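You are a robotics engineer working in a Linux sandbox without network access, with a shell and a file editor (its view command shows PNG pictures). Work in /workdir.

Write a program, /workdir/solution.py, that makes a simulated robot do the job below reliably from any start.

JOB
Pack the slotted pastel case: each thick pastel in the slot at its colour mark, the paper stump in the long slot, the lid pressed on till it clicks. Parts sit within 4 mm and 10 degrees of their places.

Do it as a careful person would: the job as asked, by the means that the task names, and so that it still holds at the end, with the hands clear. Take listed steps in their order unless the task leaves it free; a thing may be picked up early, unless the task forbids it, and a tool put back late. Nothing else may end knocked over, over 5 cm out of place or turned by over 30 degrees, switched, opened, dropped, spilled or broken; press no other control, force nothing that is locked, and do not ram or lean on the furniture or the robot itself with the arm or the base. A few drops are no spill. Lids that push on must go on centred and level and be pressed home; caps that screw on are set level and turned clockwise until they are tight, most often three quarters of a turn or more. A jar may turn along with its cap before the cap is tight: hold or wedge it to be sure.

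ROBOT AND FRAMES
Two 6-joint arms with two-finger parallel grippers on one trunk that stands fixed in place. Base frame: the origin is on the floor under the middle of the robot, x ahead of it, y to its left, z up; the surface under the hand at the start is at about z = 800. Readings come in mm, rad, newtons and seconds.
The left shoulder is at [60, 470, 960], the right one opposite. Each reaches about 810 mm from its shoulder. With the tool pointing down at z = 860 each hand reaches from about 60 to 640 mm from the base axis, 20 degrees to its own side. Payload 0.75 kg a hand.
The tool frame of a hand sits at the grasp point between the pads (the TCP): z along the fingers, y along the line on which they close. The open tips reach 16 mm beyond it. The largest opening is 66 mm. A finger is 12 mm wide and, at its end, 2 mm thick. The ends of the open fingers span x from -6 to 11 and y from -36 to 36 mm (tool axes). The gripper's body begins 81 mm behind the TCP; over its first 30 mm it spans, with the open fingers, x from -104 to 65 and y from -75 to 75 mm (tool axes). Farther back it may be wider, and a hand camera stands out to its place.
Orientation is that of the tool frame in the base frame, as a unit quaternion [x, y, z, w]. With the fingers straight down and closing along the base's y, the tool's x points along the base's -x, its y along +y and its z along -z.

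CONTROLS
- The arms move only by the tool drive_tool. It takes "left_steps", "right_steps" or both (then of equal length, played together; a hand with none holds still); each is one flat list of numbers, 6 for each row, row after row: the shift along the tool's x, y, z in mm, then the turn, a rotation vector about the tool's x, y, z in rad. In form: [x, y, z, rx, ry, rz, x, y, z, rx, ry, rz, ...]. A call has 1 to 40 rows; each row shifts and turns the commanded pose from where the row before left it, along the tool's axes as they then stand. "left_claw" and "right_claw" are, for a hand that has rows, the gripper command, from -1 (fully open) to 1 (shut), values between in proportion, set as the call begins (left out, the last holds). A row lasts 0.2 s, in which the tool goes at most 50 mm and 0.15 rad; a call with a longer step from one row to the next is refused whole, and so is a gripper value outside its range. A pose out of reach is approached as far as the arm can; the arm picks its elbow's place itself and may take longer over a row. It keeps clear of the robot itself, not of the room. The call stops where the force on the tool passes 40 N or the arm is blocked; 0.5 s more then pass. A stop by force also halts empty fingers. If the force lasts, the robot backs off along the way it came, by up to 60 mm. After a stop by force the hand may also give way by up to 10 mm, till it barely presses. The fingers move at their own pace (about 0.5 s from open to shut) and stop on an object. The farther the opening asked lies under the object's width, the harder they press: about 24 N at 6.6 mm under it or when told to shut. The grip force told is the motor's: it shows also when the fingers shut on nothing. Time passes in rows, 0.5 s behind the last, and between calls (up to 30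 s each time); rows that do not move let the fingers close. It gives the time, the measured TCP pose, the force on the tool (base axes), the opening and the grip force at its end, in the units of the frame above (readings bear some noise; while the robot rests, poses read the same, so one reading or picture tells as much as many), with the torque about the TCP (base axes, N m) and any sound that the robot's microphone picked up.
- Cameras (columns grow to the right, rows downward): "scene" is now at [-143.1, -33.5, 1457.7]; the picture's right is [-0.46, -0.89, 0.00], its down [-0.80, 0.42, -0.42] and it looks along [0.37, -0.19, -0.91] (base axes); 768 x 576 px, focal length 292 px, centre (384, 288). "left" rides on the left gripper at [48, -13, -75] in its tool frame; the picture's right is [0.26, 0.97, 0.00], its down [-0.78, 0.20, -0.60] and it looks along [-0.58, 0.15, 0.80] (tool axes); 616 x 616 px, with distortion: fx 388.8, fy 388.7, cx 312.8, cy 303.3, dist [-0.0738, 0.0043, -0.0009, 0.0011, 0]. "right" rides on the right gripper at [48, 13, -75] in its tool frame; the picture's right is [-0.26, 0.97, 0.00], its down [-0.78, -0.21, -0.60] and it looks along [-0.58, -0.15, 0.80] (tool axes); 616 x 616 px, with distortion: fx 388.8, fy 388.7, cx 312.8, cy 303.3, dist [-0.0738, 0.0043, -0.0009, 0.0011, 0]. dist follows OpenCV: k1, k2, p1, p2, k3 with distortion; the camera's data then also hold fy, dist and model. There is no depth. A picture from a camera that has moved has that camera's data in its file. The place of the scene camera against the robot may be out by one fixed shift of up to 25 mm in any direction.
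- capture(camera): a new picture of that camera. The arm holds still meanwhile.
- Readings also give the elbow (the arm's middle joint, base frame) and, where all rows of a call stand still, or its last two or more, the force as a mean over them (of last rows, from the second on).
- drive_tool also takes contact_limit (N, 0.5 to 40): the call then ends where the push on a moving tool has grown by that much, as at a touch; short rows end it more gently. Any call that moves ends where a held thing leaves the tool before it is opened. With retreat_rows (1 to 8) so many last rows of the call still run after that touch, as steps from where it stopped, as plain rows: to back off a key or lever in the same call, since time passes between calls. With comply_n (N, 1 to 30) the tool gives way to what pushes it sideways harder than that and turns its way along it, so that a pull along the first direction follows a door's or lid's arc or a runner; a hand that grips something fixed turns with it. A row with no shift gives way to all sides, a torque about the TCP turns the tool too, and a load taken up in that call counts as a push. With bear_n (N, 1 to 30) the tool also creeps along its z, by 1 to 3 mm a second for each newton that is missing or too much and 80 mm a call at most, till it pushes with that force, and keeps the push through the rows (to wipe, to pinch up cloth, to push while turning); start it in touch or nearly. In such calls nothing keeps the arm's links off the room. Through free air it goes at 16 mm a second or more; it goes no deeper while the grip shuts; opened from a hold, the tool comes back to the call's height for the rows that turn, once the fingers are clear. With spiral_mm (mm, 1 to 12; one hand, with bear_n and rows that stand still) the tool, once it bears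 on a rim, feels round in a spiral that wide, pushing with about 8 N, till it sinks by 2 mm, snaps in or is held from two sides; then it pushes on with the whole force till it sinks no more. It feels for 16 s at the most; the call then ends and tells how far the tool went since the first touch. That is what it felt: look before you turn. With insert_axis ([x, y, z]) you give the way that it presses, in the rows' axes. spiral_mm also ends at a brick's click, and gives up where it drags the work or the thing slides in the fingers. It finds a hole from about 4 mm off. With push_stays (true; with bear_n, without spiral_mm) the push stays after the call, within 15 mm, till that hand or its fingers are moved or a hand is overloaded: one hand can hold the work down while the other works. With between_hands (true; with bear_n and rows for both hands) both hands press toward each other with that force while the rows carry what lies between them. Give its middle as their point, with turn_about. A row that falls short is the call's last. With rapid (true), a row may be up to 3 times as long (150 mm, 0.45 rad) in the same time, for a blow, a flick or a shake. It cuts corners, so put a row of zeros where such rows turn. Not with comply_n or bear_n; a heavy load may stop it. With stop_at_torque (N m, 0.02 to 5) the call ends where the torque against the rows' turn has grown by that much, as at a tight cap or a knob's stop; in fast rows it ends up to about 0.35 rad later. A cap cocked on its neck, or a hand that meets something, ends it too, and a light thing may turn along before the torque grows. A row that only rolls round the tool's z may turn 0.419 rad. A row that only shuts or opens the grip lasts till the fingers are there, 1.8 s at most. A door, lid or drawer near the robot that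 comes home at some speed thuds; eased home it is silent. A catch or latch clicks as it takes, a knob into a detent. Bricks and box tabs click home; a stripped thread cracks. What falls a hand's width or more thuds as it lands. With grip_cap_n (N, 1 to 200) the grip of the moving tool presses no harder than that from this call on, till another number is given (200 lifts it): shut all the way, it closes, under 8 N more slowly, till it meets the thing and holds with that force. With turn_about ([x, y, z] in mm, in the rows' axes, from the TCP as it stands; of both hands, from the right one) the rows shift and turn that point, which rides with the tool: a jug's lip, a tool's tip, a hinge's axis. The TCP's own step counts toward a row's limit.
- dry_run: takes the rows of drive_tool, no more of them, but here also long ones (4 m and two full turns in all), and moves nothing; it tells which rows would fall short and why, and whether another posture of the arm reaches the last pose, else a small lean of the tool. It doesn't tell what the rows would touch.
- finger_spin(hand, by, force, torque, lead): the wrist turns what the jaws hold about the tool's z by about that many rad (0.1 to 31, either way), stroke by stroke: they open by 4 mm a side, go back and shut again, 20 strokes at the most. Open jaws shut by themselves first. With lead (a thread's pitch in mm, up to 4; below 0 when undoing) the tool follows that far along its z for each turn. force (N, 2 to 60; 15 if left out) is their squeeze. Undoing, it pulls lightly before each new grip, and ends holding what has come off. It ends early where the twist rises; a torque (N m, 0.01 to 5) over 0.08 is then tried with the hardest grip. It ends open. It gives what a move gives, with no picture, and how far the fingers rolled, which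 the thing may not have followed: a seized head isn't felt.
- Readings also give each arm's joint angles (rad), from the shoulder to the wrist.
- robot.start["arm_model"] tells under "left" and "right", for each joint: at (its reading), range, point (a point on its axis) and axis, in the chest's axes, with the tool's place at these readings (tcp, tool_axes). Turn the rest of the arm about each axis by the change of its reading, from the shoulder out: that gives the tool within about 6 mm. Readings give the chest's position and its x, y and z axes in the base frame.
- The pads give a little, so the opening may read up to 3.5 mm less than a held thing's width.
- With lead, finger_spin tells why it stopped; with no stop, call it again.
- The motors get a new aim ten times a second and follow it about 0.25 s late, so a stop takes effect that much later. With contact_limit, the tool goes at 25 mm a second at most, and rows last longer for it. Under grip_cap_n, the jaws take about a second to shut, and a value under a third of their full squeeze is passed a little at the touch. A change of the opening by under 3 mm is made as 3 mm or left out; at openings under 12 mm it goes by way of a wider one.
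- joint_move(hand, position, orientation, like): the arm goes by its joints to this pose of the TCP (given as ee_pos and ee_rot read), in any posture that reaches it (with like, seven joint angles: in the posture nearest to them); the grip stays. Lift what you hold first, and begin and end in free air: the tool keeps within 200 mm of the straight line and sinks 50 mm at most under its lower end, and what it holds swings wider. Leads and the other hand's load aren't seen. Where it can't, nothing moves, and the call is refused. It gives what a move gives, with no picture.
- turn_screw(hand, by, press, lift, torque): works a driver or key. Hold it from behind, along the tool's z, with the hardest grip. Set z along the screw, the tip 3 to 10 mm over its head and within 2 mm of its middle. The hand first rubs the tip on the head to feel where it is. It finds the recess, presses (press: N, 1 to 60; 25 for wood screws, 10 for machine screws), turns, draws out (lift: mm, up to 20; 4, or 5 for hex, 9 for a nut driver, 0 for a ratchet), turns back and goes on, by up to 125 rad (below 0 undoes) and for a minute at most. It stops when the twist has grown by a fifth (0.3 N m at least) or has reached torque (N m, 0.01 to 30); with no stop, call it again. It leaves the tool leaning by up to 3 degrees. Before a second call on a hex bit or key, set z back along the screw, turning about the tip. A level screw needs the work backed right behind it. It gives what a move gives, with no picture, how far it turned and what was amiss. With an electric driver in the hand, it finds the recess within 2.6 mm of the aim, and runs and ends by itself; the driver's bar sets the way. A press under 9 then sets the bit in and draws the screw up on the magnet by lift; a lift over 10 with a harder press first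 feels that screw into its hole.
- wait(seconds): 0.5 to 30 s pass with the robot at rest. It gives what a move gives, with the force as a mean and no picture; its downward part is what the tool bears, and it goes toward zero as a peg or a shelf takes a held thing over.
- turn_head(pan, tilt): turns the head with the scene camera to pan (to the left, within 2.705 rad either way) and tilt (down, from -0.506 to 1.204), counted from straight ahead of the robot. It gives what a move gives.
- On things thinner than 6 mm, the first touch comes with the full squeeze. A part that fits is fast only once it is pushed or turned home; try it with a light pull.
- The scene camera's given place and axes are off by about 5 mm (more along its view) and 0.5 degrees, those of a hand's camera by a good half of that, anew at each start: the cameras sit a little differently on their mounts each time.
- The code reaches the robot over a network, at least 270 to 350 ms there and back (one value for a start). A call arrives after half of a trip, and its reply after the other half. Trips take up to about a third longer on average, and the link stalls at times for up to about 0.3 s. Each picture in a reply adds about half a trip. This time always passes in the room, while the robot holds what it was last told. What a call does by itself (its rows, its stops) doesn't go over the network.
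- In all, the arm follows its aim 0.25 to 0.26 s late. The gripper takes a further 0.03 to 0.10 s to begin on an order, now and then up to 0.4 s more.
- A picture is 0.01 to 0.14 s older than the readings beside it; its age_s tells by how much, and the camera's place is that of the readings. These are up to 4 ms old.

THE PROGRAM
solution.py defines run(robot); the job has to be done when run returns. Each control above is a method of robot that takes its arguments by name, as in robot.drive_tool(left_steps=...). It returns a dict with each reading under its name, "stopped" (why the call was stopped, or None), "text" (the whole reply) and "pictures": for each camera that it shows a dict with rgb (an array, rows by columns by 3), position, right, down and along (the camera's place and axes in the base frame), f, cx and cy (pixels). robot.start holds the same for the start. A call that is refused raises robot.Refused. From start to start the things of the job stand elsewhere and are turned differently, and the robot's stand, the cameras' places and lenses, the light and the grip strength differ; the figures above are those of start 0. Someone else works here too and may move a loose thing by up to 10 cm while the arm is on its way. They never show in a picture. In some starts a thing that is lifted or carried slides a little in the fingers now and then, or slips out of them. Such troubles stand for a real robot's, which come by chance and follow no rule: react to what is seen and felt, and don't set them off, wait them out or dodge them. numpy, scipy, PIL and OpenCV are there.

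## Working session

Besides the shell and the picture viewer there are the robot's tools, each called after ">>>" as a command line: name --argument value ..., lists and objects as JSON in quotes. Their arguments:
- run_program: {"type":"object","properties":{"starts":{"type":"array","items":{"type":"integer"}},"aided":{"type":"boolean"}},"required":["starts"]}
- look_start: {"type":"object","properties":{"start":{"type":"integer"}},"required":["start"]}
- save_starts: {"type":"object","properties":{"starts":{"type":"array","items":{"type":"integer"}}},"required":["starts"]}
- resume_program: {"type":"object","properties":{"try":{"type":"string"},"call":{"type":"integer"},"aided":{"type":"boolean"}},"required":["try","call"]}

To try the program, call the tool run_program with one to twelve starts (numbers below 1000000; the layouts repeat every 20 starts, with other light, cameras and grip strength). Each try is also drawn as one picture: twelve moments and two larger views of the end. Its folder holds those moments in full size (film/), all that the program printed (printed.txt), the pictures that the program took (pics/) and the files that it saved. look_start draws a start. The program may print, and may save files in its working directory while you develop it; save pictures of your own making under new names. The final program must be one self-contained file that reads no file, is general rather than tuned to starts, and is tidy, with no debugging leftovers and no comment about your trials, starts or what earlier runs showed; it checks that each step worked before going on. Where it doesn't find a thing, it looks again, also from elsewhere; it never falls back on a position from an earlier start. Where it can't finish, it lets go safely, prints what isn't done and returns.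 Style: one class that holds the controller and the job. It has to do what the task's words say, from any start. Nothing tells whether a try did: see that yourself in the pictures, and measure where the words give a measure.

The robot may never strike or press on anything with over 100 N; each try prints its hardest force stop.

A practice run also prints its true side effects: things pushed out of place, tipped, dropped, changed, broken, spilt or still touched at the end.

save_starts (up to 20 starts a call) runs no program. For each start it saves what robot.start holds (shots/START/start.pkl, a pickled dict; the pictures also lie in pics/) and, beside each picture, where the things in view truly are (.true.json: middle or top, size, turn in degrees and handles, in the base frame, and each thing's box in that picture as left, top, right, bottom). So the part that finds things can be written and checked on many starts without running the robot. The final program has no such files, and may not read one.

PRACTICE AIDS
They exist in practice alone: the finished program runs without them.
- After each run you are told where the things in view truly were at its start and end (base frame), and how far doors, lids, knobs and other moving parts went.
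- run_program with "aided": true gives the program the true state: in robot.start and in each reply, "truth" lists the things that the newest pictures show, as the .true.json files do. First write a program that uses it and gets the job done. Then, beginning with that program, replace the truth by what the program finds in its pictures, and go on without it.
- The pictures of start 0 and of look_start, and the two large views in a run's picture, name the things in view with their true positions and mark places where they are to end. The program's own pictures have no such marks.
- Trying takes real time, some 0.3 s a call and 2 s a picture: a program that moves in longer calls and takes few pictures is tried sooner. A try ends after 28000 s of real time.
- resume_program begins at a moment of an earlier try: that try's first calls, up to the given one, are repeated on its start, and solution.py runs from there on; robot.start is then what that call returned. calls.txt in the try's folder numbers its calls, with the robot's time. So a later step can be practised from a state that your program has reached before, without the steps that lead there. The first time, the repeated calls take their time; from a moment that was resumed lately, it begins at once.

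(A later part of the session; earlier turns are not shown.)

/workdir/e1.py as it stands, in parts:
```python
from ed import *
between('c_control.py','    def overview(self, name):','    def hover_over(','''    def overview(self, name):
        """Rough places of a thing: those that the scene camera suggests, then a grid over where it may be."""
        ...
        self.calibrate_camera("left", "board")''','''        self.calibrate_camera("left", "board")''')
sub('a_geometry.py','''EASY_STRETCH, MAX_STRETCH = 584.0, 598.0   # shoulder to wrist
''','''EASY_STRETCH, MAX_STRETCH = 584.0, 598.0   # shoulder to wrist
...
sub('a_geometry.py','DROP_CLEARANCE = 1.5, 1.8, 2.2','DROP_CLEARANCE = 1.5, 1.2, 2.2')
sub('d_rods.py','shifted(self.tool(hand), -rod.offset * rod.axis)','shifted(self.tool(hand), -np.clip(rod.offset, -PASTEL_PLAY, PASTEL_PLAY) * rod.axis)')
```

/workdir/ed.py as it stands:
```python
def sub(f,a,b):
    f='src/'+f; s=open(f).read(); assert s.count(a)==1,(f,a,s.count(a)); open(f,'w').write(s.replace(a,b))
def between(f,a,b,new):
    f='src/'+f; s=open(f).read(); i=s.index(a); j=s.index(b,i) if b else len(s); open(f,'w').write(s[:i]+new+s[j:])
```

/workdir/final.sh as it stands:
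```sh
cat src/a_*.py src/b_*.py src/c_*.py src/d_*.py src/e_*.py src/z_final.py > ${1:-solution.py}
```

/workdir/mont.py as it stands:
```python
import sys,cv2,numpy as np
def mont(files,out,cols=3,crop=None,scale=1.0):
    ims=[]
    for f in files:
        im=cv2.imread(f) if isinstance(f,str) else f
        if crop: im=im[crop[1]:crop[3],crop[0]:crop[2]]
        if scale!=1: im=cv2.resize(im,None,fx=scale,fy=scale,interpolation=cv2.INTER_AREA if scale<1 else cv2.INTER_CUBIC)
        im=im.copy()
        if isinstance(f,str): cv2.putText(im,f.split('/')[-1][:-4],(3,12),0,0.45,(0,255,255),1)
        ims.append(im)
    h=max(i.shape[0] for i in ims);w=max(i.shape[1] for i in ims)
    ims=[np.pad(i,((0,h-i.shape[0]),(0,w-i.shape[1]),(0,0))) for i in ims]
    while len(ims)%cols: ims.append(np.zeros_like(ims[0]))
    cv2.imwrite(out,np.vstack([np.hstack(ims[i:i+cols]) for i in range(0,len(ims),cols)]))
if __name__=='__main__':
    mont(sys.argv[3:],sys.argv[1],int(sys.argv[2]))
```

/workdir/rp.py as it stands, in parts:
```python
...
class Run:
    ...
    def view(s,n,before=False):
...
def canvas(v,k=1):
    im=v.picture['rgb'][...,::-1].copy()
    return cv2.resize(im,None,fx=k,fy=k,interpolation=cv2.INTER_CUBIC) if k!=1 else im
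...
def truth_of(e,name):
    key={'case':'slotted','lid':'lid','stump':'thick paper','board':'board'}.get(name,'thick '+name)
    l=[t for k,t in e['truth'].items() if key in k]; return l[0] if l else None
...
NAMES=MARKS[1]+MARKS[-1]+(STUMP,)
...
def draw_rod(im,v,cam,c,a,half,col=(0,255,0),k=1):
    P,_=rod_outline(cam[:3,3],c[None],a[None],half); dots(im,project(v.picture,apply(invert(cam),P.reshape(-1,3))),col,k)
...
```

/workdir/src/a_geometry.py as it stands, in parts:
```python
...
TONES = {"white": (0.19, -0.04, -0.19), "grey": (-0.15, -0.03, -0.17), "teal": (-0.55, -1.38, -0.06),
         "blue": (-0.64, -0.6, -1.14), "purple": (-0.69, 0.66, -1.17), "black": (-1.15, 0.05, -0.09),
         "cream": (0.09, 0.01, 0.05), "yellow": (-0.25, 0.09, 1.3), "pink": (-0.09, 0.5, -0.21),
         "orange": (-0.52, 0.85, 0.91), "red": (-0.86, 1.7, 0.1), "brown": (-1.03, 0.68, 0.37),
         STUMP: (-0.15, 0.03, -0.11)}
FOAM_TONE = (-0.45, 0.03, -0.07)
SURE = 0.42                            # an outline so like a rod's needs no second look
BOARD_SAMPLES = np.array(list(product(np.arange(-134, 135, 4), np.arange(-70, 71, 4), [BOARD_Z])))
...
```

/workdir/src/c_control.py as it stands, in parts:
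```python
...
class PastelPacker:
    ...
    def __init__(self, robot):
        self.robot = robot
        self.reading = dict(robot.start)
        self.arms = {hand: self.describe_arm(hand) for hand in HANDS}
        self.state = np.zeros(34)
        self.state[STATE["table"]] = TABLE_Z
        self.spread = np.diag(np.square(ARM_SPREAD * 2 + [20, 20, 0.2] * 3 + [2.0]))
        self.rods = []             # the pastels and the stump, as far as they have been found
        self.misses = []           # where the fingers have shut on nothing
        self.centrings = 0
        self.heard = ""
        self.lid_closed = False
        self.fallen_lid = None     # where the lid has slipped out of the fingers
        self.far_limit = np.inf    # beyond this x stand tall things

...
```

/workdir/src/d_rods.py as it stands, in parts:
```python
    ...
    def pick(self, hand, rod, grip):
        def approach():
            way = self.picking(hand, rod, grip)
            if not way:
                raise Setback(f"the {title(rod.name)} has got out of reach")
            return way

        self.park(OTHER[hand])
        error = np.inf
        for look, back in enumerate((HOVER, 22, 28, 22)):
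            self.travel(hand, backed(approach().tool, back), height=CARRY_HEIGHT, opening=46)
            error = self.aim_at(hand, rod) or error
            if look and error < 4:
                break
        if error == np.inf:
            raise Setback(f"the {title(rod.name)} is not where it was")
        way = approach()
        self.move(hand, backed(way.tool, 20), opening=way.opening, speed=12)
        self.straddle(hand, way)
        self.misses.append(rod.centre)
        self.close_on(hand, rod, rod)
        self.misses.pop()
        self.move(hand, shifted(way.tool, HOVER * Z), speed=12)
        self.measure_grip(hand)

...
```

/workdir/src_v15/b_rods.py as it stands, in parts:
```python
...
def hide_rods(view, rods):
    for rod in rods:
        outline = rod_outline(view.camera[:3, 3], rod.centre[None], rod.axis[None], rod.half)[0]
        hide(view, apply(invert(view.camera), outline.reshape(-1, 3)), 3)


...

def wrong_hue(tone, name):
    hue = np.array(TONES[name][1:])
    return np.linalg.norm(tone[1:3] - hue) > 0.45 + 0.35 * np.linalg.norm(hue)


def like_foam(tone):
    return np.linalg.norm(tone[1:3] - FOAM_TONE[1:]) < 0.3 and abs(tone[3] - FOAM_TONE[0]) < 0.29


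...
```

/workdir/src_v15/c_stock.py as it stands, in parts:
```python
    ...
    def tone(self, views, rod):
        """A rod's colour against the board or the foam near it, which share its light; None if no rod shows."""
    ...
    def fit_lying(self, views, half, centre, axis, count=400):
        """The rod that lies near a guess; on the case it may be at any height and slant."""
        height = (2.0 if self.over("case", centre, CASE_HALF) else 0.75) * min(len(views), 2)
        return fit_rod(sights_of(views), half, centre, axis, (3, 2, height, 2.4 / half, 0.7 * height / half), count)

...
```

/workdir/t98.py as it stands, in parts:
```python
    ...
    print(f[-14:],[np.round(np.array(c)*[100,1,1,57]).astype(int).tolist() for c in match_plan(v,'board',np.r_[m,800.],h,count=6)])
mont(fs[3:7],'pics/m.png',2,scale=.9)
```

```bash
cd /workdir && cat > t102.py <<'EOF'
from rp import *
r=Run('017_start211'); p=r.p; ims=[]
for n in (86,87,88,109,110,219,220,221):
    if n not in r.e: continue
    e=r.e[n]; v=r.view(n); rod=[SimpleNamespace(**x) for x in e['rods'] if x['name']=='black'][0]
    p.rods=[SimpleNamespace(**x) for x in e['rods']]; hide_rods(v,p.rods)
    seen=p.fit_lying([v],rod.half,rod.centre,rod.axis); tone=p.tone([v],seen)
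    print(n,e['tag'],e['fits'],rod.centre,truth_of(e,'black')['centre'],seen.centre,round(seen.likeness,2),(seen.marks*100).round(),None if tone is None else (tone*100).round(), tone is not None and wrong_hue(tone,'black'))
    im=canvas(v); draw_rod(im,v,v.camera,seen.centre,seen.axis,rod.half); cv2.putText(im,str(n),(5,25),0,.8,(0,255,255),2); ims.append(im)
cv2.imwrite('pics/m.png',cv2.resize(np.vstack([np.hstack(ims[1:4]),np.hstack(ims[4:7])]),None,fx=.8,fy=.8))
EOF
OMP_NUM_THREADS=1 timeout 500 python t102.py; sed -n 1,224p src/b_rods.py
```

```text
86 ('shift_by_ends',) ['board'] [486.5  33.5 804.6] [467.0, 141.0, 837.0] [484.1  32.2 804.7] 0.2 [48.  9. 12. 19.] [-123.    2.  -18. -108.] False
87 ('aim', 'black') ['board'] [463.  142.1 810.3] [468.0, 139.0, 814.0] [463.6 139.6 810.3] 0.31 [26. 33. 34. 34.] [-148.   -4.  -57. -105.] True
88 ('aim', 'black') [] [463.  142.1 810.3] [468.0, 139.0, 814.0] [463.3 140.1 810.6] 0.33 [30. 34. 35. 35.] [-149.   -5.  -60. -106.] True
109 ('aim', 'black') ['board'] [463.7 140.  810.7] [468.0, 139.0, 814.0] [463.2 140.2 811.2] 0.36 [36. 36. 36. 36.] [-128.   -2.  -58.  -91.] True
110 ('aim', 'black') [] [463.7 140.  810.7] [468.0, 139.0, 814.0] [463.9 139.9 810.9] 0.31 [26. 33. 33. 33.] [-152.   -7.  -62. -112.] True
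219 ('aim', 'black') ['board'] [463.5 139.9 811.1] [468.0, 139.0, 814.0] [463.3 140.  811.7] 0.35 [33. 35. 36. 35.] [-131.   -2.  -57.  -96.] False
220 ('aim', 'black') [] [463.3 140.  811.1] [468.0, 139.0, 814.0] [463.3 140.  811.5] 0.3 [26. 31. 32. 32.] [-144.   -8.  -59. -102.] True
221 ('grip', 'black') [] [462.3 140.6 842.5] [467.0, 140.0, 845.0] [463.1 140.6 842.5] 0.23 [28. 15. 41. 15.] None False


# ---------------------------------------------------------------- rods in pictures

PIECE_WEIGHTS = np.repeat([1, 1.5], [8, 4])
LANES = (-0.7, -0.35, 0, 0.35, 0.7)    # across a rod's face, where its colours are taken


def rod_outline(eye, centres, axes, half):
    """Outline points and outward directions of many rods from one eye: (rod, piece, point, xyz).

    Four pieces run along each side, then two across each end.
    """
    axis, toward = axes[:, None, None], (eye - centres)[:, None, None]
    along = (toward * axis).sum(-1, keepdims=True)
    up, near = unit(toward - along * axis), RADIUS / np.linalg.norm(toward - along * axis, axis=-1, keepdims=True)
    side, signs = np.cross(axis, up), np.float32([-1, 1])[:, None, None]
    flank = near * up + signs.repeat(4, 0) * np.sqrt(np.maximum(1 - near ** 2, 0)) * side
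    body = STUMP_BODY if half == STUMP_HALF else half - ROUNDING
    sides = np.tile(np.linspace(-body, body, 16, dtype=np.float32), 2).reshape(8, 4, 1) * axis + RADIUS * flank
    signs, across = signs.repeat(2, 0), np.tile(np.linspace(-0.75, 0.75, 8, dtype=np.float32), 2).reshape(4, 4, 1)
    if half == STUMP_HALF:
        width, taper = abs(across) + 0.15, STUMP_APEX - body
        rise = np.clip((STUMP_APEX - signs * along) * near / taper, -0.9, 0.9)
        radial = rise * up + np.sign(across) * np.sqrt(1 - rise ** 2) * side
        ends = signs * (STUMP_APEX - taper * width) * axis + RADIUS * width * radial
        outward = unit(taper * radial + signs * RADIUS * axis) * np.ones_like(width)
    else:
        rim, height = np.sign(half - signs * along) * up, np.sqrt(1 - across ** 2)
        ends = signs * body * axis + (RADIUS - ROUNDING) * (height * rim + across * side)
        outward = unit(np.cross(toward - ends, height * side - across * rim))
        outward *= np.sign((outward * signs * axis).sum(-1, keepdims=True))
        ends += ROUNDING * outward
    return (centres[:, None, None] + np.concatenate([sides, ends], 1),
            np.concatenate([np.broadcast_to(flank, sides.shape), outward], 1))


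def rod_face(eye, centres, axes, half, rows, lanes):
    """Points on the side of many rods that faces an eye: (rod, row, lane, xyz)."""
    axis, toward = axes[:, None, None], (eye - centres)[:, None, None]
    up = unit(toward - (toward * axis).sum(-1, keepdims=True) * axis)
    along = min(0.72 * half, 0.85 * STUMP_BODY) * np.linspace(-1, 1, rows, dtype=np.float32)[:, None, None]
    across = np.float32(lanes)[:, None]
    radial = np.sqrt(1 - across ** 2) * up + across * np.cross(axis, up)
    return centres[:, None, None] + along * axis + RADIUS * radial


def look_up(view, points):
    """The tones at an array of points in the camera's frame, and which of them are not behind the fingers."""
    pixels = project(view.picture, points).reshape(len(points), -1, 2)
    return sample(view.tones, pixels).reshape(points.shape), sample(view.free, pixels).reshape(points.shape[:-1]) > 0.99


def roughness(view, centres, axes, half):
    """How uneven the faces of many rods, given in the camera's frame, look."""
    face, rows = look_up(view, rod_face(0, centres, axes, half, 10 if half == PASTEL_HALF else 22, (-0.45, 0, 0.45)))
    rows = rows.all(2)[:, 2:] & rows.all(2)[:, :-2]
    changes = (np.linalg.norm(np.diff(face[:, 1:].mean(2), axis=1), axis=-1)
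               + abs(np.diff(face[..., 0], 2, axis=1)).mean(2)
               + 0.2 * abs(np.diff(face[:, 2:, :, 0], 2, axis=2))[..., 0])
    return ((changes * rows).sum(1) + 0.1) / (rows.sum(1) + 0.5)


def outline_evidence(view, camera, centres, axes, half, gap):
    """How well each outline piece of many rods stands out round a smooth inside (0 to 1), and whether it shows.

    On a held rod the fingers cast their shadows, so there the inside only has to match the view's palette.
    """
    local = invert(camera)
    centres, axes = np.float32(apply(local, centres)), np.float32(axes @ local[:3, :3].T)
    points, outward = rod_outline(0, centres, axes, half)
    edge, shown = look_up(view, np.stack([points + gap * outward, points - gap * outward], 2))
    contrast = np.minimum(np.linalg.norm((edge[:, :, 0] - edge[:, :, 1]).mean(2), axis=-1), 0.6)
    unrest = 0.5 * np.linalg.norm(np.diff(edge[:, :, 1], 2, axis=2), axis=-1).mean(2)
    if view.palette is None:
        unrest += 2.5 * roughness(view, centres, axes, half)[:, None]
    else:
        inside, outside = (np.linalg.norm((look_up(view, points + step * outward)[0].mean(2)[:, :, None] - view.palette)
                                          * [0.5, 1, 1], axis=-1).min(2) for step in (-gap - 0.7, gap + 0.7))
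        contrast, unrest = np.minimum(contrast, 0.1 + 3 * outside), unrest + 0.05 + 2 * inside
    return contrast / (contrast + 0.02 + unrest), shown.all((2, 3))


def outline_marks(sights, centres, axes, half, gap):
    """The evidence for the two sides and the two ends of many rods, and in how many views they show."""
    total, count = np.zeros((2, len(axes), 12))
    for view, camera in sights:
        inside = np.flatnonzero(sample(view.near_free, project(view.picture, apply(invert(camera), centres))[None])[0])
        if len(inside):
            evidence, shown = outline_evidence(view, camera, centres[inside], axes[inside], half, gap)
            total[inside] += evidence * shown
            count[inside] += shown
    total, count = (np.add.reduceat(values, [0, 4, 8, 10], 1) / [4, 4, 2, 2] for values in (total, count))
    return (total + 0.06) / (count + 0.4), count


def likeness(marks, half):
    """How much like a rod an outline is.  A pastel shows mostly by its sides, the stump by its cones."""
    marks = np.concatenate([np.sort(marks[..., :2]), marks[..., 2:]], -1)
    weights = (0.3, 0.3, 0.2, 0.2) if half == PASTEL_HALF else (0.08, 0.32, 0.3, 0.3)
    return np.exp(np.log(marks + 0.1) @ weights) - 0.1


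def fit_rod(sights, half, centre, axis, doubt, count=400):
    """The rod near a guess whose outline shows best in some views, each given with its camera's pose.

    The doubt is that along, across and above the guess, and that of its yaw and its tilt.
    """
    frame, noise = frame_along(axis), np.random.default_rng(0)
    mean, spread = np.zeros(5), np.eye(5)

    def rods(steps):
        steps = np.atleast_2d(steps) * doubt
        return centre + steps[:, :3] @ frame.T, unit(np.c_[np.ones(len(steps)), steps[:, 3:]]) @ frame.T

    for gap in (2.0, 1.7, 1.4, 1.1, 0.9, 0.8, 0.7):
        steps = noise.multivariate_normal(mean, spread, count)
        score = -0.08 * (steps ** 2).sum(1)
        for view, camera in sights:
            evidence, shown = outline_evidence(view, camera, *rods(steps), half, gap)
            usual = (evidence * shown).sum(0) / np.maximum(shown.sum(0), 1)
            score += np.where(shown, evidence, usual) @ (PIECE_WEIGHTS * (shown.mean(0) > 0.7))
        best = steps[np.argsort(-score)[:count // 12]]
        mean, spread = best.mean(0), 1.3 * np.cov(best.T) + 0.1 * spread
    centres, axes = rods(mean)
    marks, seen = outline_marks(sights, centres, axes, half, 1.0)
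    return SimpleNamespace(centre=centres[0], axis=axes[0], half=half, marks=marks[0], seen=seen[0],
                           likeness=likeness(marks[0], half), name=None, tone=None, support=None,
                           examined=False, packed=False, stray=0.0, misses=0)


def fit_held_rod(view, camera, half, centre, axis):
    """The rod in the fingers: about where it was, unless its outline clearly shows that it has slid."""
    face = rod_face(camera[:3, 3], centre[None], axis[None], 0.75 * half, 8, LANES)
    view.free = view.near_free = np.ones_like(view.free)
    view.palette = look_up(view, apply(invert(camera), face))[0].reshape(-1, 3)
    fits = [fit_rod([(view, camera)], half, centre, axis, (1.5, 0.5, 0.8, 0.01, 0.02))]
    fits += [fit_rod([(view, camera)], half, centre + slide * axis, axis, (2.0, 0.5, 0.8, 0.01, 0.05), 250)
             for slide in (0, -5, 5, -10, 10, -15, 15)]
    centres, axes = (np.array([getattr(fit, part) for fit in fits]) for part in ("centre", "axis"))
    evidence, shown = outline_evidence(view, camera, centres, axes, half, 0.5)
    gain = np.where(shown, evidence, 0.3) - np.where(shown[0], evidence[0], 0.6)
    gain = np.where(shown & shown[0], gain, np.minimum(gain, 0) * (shown | shown[0])) * PIECE_WEIGHTS
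    slide, sides, ends = abs((centres - centre) @ axis), gain[:, :8].sum(1), gain[:, 8:].sum(1)
    gain = ends + np.where(slide > 3, np.minimum(sides, 0), sides)
    gain[1:] -= 0.55 + 0.03 * slide[1:]
    return fits[gain.argmax()]


def slot_offset(views, berth):
    """How far along its slot a rod lies from the middle, by where its own colours end."""
    half, steps = berth.half, np.arange(-5, 5.1, 0.25)
    rod = fit_rod(sights_of(views), half, berth.centre, berth.axis, (2, 1.5, 0.2, 1.6 / half, 0.2 / half), 300)
    centres = rod.centre + np.outer(steps - (rod.centre - berth.centre) @ berth.axis, berth.axis)
    axes, score = np.tile(rod.axis, (len(steps), 1)), -0.002 * steps ** 2
    for view in views:
        eye, local = view.camera[:3, 3], invert(view.camera)
        face, shown = look_up(view, apply(local, rod_face(eye, rod.centre[None], rod.axis[None], half, 8, LANES)))
        if shown.sum() >= 10:
            ends, outward = np.array(rod_outline(eye, centres, axes, half))[:, :, 8:].reshape(2, len(steps), -1, 1, 3)
            across, seen = look_up(view, apply(local, ends + np.c_[[-2, -0.8, 0.8]] * outward))
            foreign = np.linalg.norm((across[:, :, :1] - face[shown]) * [0.5, 1, 1], axis=-1).min(2)
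            contrast = np.minimum(np.linalg.norm(across[:, :, 1] - across[:, :, 2], axis=-1), 0.8)
            score += (contrast / (contrast + 0.25 + 2 * foreign) * seen.all((0, 2))).mean(1)
    return steps[gaussian_filter1d(score, 2, mode="nearest").argmax()]


def unburnt(tone):
    """How far the hues of some tones can be trusted, which they cannot where the green is burnt out."""
    green = np.exp(tone @ [1, -2 / 9, 2 / 9]) - 12
    return np.clip((252 - green) / 15, 0.02, 1)


def rod_tone(view, rod):
    """The lightness and the hues of the shadier half of a rod's face, the other half's lightness; and their weights."""
    face = rod_face(view.camera[:3, 3], rod.centre[None], rod.axis[None], rod.half, 12, np.linspace(-0.8, 0.8, 9))
    face, shown = look_up(view, apply(invert(view.camera), face[0]))
    face = face[shown.all(1)].reshape(-1, 3)
    if len(face) < 50:
        return None
    shady, bright = np.array_split(face[np.argsort(face[:, 0])], 2)
    shadiest = shady[:2 * len(shady) // 3]
    trust = unburnt(shadiest)
    return (np.r_[shady[:, 0].mean(), np.average(shadiest[:, 1:], 0, trust), bright[:, 0].mean()],
            np.r_[1, trust.mean(), trust.mean(), 1])


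def scan_rods(sights, half, spots, count):
    """The best rough guesses (middle, axis) for rods that lie at some of the spots."""
    yaws = np.arange(0, np.pi, np.radians(15 if half == PASTEL_HALF else 5))
    axes = np.c_[np.cos(yaws), np.sin(yaws), 0 * yaws]
    scores = likeness(np.array([outline_marks(sights, spots, np.tile(axis, (len(spots), 1)), half, 2.5)[0]
                                for axis in axes]), half)
    guesses = []
    for _ in range(count):
        turned, best = np.unravel_index(scores.argmax(), scores.shape)
        guesses.append((spots[best], axes[turned]))
        local = abs((spots - spots[best]) @ frame_along(axes[turned]))
        scores[np.ix_(abs(axes @ axes[turned]) > 0.8, (local[:, 0] < 0.5 * half) & (local[:, 1] < 7))] = -np.inf
    return guesses


def sights_of(views):
    return [(view, view.camera) for view in views]


def hide_rods(view, rods):
    for rod in rods:
        outline = rod_outline(view.camera[:3, 3], rod.centre[None], rod.axis[None], rod.half)[0]
        hide(view, apply(invert(view.camera), outline.reshape(-1, 3)), 3)


def rod_distance(one, other):
    """How near the axes of two rods come to each other."""
    steps = np.linspace(-1, 1, 15)
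    first, second = (rod.centre + np.outer(steps * (rod.half - RADIUS), rod.axis) for rod in (one, other))
    return np.linalg.norm(first[:, None] - second, axis=2).min()


def title(name):
    return "paper stump" if name == STUMP else f"{name} pastel"


def half_length(name):
```

View /workdir/pics/m.png

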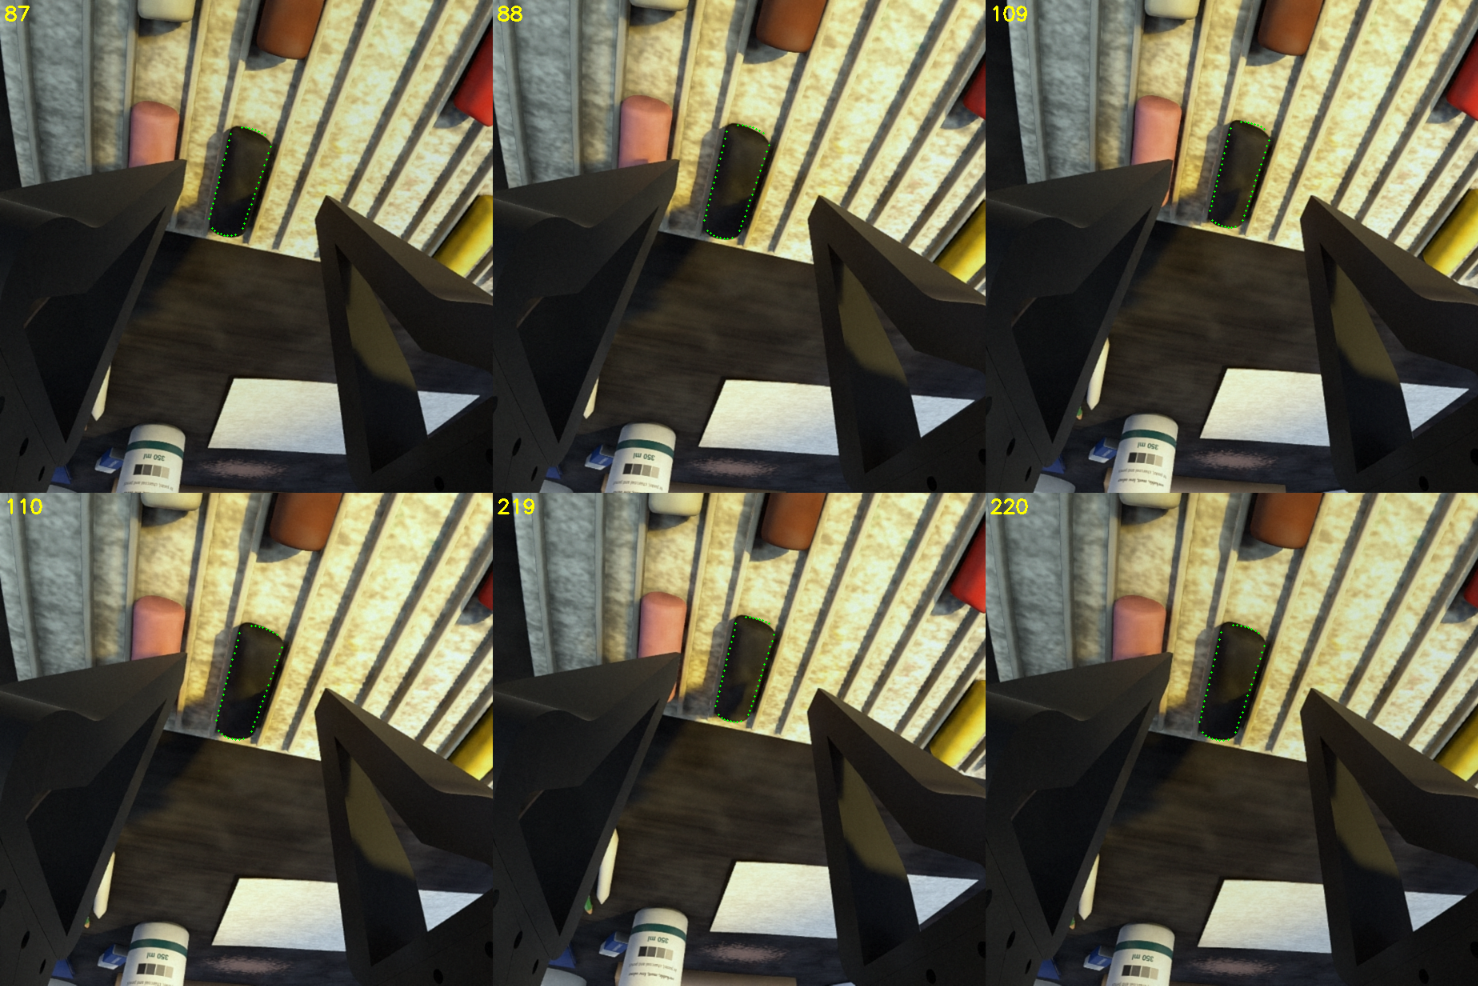

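```bash
cd /workdir && cat > t103.py <<'EOF'
from rp import *
import glob
from multiprocessing import Pool
def job(d):
    try: r=Run(d,False)
    except Exception: return []
    p=r.p; out=[]
    for e in r.log:
        if e['tag'] and e['tag'][0]=='aim':
            name=e['tag'][1]; v=r.view(e['n']); p.rods=[SimpleNamespace(**x) for x in e['rods']]; hide_rods(v,p.rods)
            rod=[x for x in p.rods if x.name==name]
            if not rod: continue
            rod=rod[0]; seen=p.fit_lying([v],rod.half,rod.centre,rod.axis,150); tone=p.tone([v],seen)
            out.append((d[5:],e['n'],name,seen.likeness,tone))
    return out
ds=sorted(glob.glob('runs/01[3467]_*'))
with Pool(2) as p: res=sum(p.map(job,ds,1),[])
pickle.dump(res,open('aims.pkl','wb'))
EOF
OMP_NUM_THREADS=1 timeout 570 python t103.py; cat > t104.py <<'EOF'
from rp import *
res=pickle.load(open('aims.pkl','rb')); np.set_printoptions(precision=2)
for n in NAMES:
    R=[x for x in res if x[2]==n]; hue=np.array(TONES[n][1:]); lim=.45+.35*np.linalg.norm(hue)
    T=[x for x in R if x[4] is not None]; q=np.array([np.linalg.norm(x[4][1:3]-hue)/lim for x in T]); o=np.argsort(-q)[:3]
    print(n,len(R),len(T),'like',np.percentile([x[3] for x in R],[0,3,50]),'q',np.percentile(q,[50,90,97]),[(T[i][0][-3:],T[i][1],round(float(q[i]),2),(T[i][4][1:3]-hue).round(2).tolist()) for i in o])
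EOF
python t104.py
```

```text
white 86 86 like [0.28 0.3  0.44] q [0.25 0.54 0.6 ] [('174', 38, 0.7, [-0.11, -0.35]), ('141', 58, 0.65, [0.15, 0.3]), ('141', 57, 0.61, [0.14, 0.28])]
grey 96 96 like [0.23 0.26 0.39] q [0.29 0.64 0.73] [('162', 58, 0.83, [-0.18, -0.39]), ('162', 291, 0.76, [0.05, 0.38]), ('174', 47, 0.75, [-0.15, -0.35])]
teal 74 74 like [0.34 0.34 0.46] q [0.13 0.29 0.36] [('208', 47, 0.39, [-0.06, -0.36]), ('148', 41, 0.36, [-0.09, -0.33]), ('194', 52, 0.36, [0.2, -0.27])]
blue 76 76 like [0.3  0.33 0.44] q [0.13 0.26 0.32] [('206', 65, 0.38, [0.16, 0.31]), ('159', 55, 0.35, [-0.15, -0.27]), ('159', 56, 0.33, [-0.13, -0.27])]
purple 70 70 like [0.29 0.32 0.37] q [0.21 0.42 0.48] [('158', 65, 0.51, [-0.22, -0.41]), ('159', 65, 0.49, [-0.23, -0.38]), ('158', 64, 0.48, [-0.18, -0.4])]
black 113 113 like [0.2  0.22 0.32] q [0.68 1.08 1.12] [('211', 133, 1.14, [-0.12, -0.54]), ('211', 177, 1.13, [-0.12, -0.54]), ('211', 110, 1.12, [-0.12, -0.53])]
cream 83 83 like [0.23 0.3  0.39] q [0.16 0.37 0.85] [('156', 85, 1.15, [-0.15, -0.52]), ('168', 81, 0.88, [-0.05, -0.41]), ('168', 80, 0.85, [-0.05, -0.39])]
yellow 72 72 like [0.23 0.27 0.33] q [0.24 0.53 0.68] [('149', 112, 0.78, [-0.15, -0.69]), ('181', 95, 0.72, [0.05, 0.65]), ('181', 94, 0.68, [0.05, 0.61])]
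pink 68 68 like [0.29 0.31 0.37] q [0.34 0.56 0.7 ] [('149', 119, 0.74, [-0.01, -0.48]), ('149', 118, 0.73, [-0.02, -0.47]), ('189', 121, 0.7, [0.0, -0.45])]
orange 76 74 like [0.27 0.29 0.34] q [0.16 0.62 1.24] [('141', 496, 1.38, [-0.73, -0.98]), ('141', 499, 1.26, [-0.7, -0.88]), ('141', 497, 1.24, [-0.68, -0.86])]
red 68 68 like [0.29 0.3  0.37] q [0.25 0.43 0.48] [('215', 120, 0.5, [-0.36, -0.38]), ('208', 107, 0.49, [-0.18, -0.48]), ('211', 271, 0.48, [-0.19, -0.46])]
brown 78 78 like [0.25 0.29 0.36] q [0.37 0.6  0.65] [('159', 131, 0.74, [-0.19, -0.5]), ('211', 280, 0.67, [-0.19, -0.45]), ('168', 119, 0.65, [-0.3, -0.36])]
stump 73 73 like [0.3  0.32 0.36] q [0.15 0.36 0.48] [('158', 138, 0.52, [-0.12, -0.23]), ('158', 137, 0.49, [-0.12, -0.21]), ('202', 143, 0.48, [-0.1, -0.21])]
```

```bash
cd /workdir && cat > e2.py <<'EOF'
from ed import *
between('b_rods.py','def wrong_hue(','def like_foam(','''def wrong_hue(tone, name):
    """Whether a tone is plainly not a rod's, even if that lies in warmer or cooler light than the ground."""
    hue = np.array(TONES[name][1:])
    misfits = np.linalg.norm(tone[1:3] - hue - np.outer((-1, 0, 1), LAMP_HUE), axis=1)
    return misfits.min() > 0.45 + 0.35 * np.linalg.norm(hue)


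''')
sub('a_geometry.py','FOAM_TONE = (-0.45, 0.03, -0.07)\n','FOAM_TONE, LAMP_HUE = (-0.45, 0.03, -0.07), (0.07, 0.25)\n')
sub('c_control.py','''        self.misses = []           # where the fingers have shut on nothing
''','''        self.doubts = []           # where a rod has not shown from close by; if found there again, it is tried
        self.misses = []           # where the fingers have shut on nothing
''')
sub('d_rods.py','''        if error == np.inf:
            raise''','''        if error == np.inf and all(np.linalg.norm(rod.centre - spot) > 6 for spot in self.doubts):
            self.doubts.append(rod.centre)
            raise''')
EOF
python e2.py && ./build.sh src/z_run.py && cat > t105.py <<'EOF'
from rp import *
res=pickle.load(open('aims.pkl','rb'))
print([(x[0][-3:],x[1],x[2]) for x in res if x[4] is not None and wrong_hue(x[4],x[2])])
print([(x[0][-3:],x[1],x[2],round(float(x[3]),2)) for x in res if x[3]<.235])
EOF
python t105.py; grep -h "recover\|aim\|moved\|slid\|fingers" runs/017_start{200,202,204,205,206,208,215,217,218}/events.txt | cut -c1-100 | awk '{print $3,$4,$5,$6,$7,$8,$9}' | tr '\n' ';' | cut -c1-3500
```

```text
[('141', 496, 'orange')]
[('141', 195, 'black', 0.22), ('141', 196, 'black', 0.2), ('141', 252, 'black', 0.21), ('141', 253, 'black', 0.22), ('162', 292, 'grey', 0.23), ('172', 79, 'black', 0.23), ('172', 80, 'black', 0.21), ('192', 80, 'black', 0.22), ('207', 89, 'cream', 0.23), ('218', 83, 'black', 0.23), ('218', 101, 'yellow', 0.23)]
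fingers right 21 26.2   ;slide white -3.25    ;slide teal 2.25    ;slide purple -2.75    ;slide black -3.0    ;slide cream -2.25    ;slide pink -2.75    ;slide orange -2.0    ;slide brown 2.0    ;slide stump 2.0    ;slide blue 2.0    ;fingers left 0 45.5 lr lift 3.4;aim black None    ;slid right [ 3.1 0.3 -0.2] 0;slid right [8.1 0.4 0.6] -2 ;slid right [-7.4 0.1 0. ] 4;slide blue -2.0    ;slide cream 3.5    ;slide yellow 2.0    ;slide pink -2.0    ;fingers left 21 26.1   ;slide grey 2.0    ;slide black 2.0    ;slide pink -2.25    ;slide orange -2.75    ;slide red 2.25    ;slide brown -2.5    ;slide white -2.0    ;slid left [ 3. 0. -0.5] 0;slid right [ 3.4 0.2 -0.8] 0;aim red 3    ;slide blue 2.0    ;slide black 3.75    ;slide red -2.75    ;fingers left 21 26.7   ;fingers left 21 26.3   ;slid left [-4.7 0.2 -0.1] 2 ;moved board [-0.3 -3.2 -2.9] 72 73;slid right [ 3.1 0.4 -0.5] 0;slide white 2.5    ;slide blue 2.5    ;slide cream -2.0    ;slide yellow -2.0    ;slide black -2.75    ;slide stump 2.0    ;aim white 3    ;fingers left 21 26.2   ;slid left [3.7 0.3 0.1] -1 ;slide pink 2.25    ;slide red -2.25    ;aim stump 3    ;slide grey 2.5    ;slide stump -2.0    ;fingers right 21 26.3   ;fingers left 21 26.0   ;aim yellow 4    ;aim stump 4    ;slide pink -2.25    ;slide orange -5.0    ;slide stump 2.0    ;
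```

```bash
cd /workdir && ./final.sh && python -c "import solution" && wc solution.py && awk 'length>120' solution.py; grep -n "^class \|^def run\|open(\|pickle\|truth\|print(" solution.py; tail -12 solution.py; python -m pyflakes solution.py 2>&1 | head; md5sum solution.py; cp -r src src_v16
```

```text
  1938  12024 100569 solution.py
96:class Setback(Exception):
805:class PastelPacker:
1876:        self.lower_and_open(hand)
1878:    def lower_and_open(self, hand):
1894:                print(f"While laying down what was held, {trouble}.")
1899:                    self.lower_and_open(hand)
1905:                print(f"While drawing back, {trouble}.")
1930:                print(f"Setback: {trouble}.")
1933:        print("The case is packed and shut." if self.lid_closed else
1937:def run(robot):
                    self.park(hand)
                break
            except (Setback, np.linalg.LinAlgError, cv2.error) as trouble:
                print(f"Setback: {trouble}.")
                self.recover()
        missing = [title(name) for name in NAMES if name not in self.packed()]
        print("The case is packed and shut." if self.lid_closed else
              f"Not done: the lid is not on; not in their slots: {', '.join(missing) or 'none'}.")


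def run(robot):
    PastelPacker(robot).do_job()
python3.13: No module named pyflakes
87706a297607996f5496e8cb2f9d4658  solution.py
```

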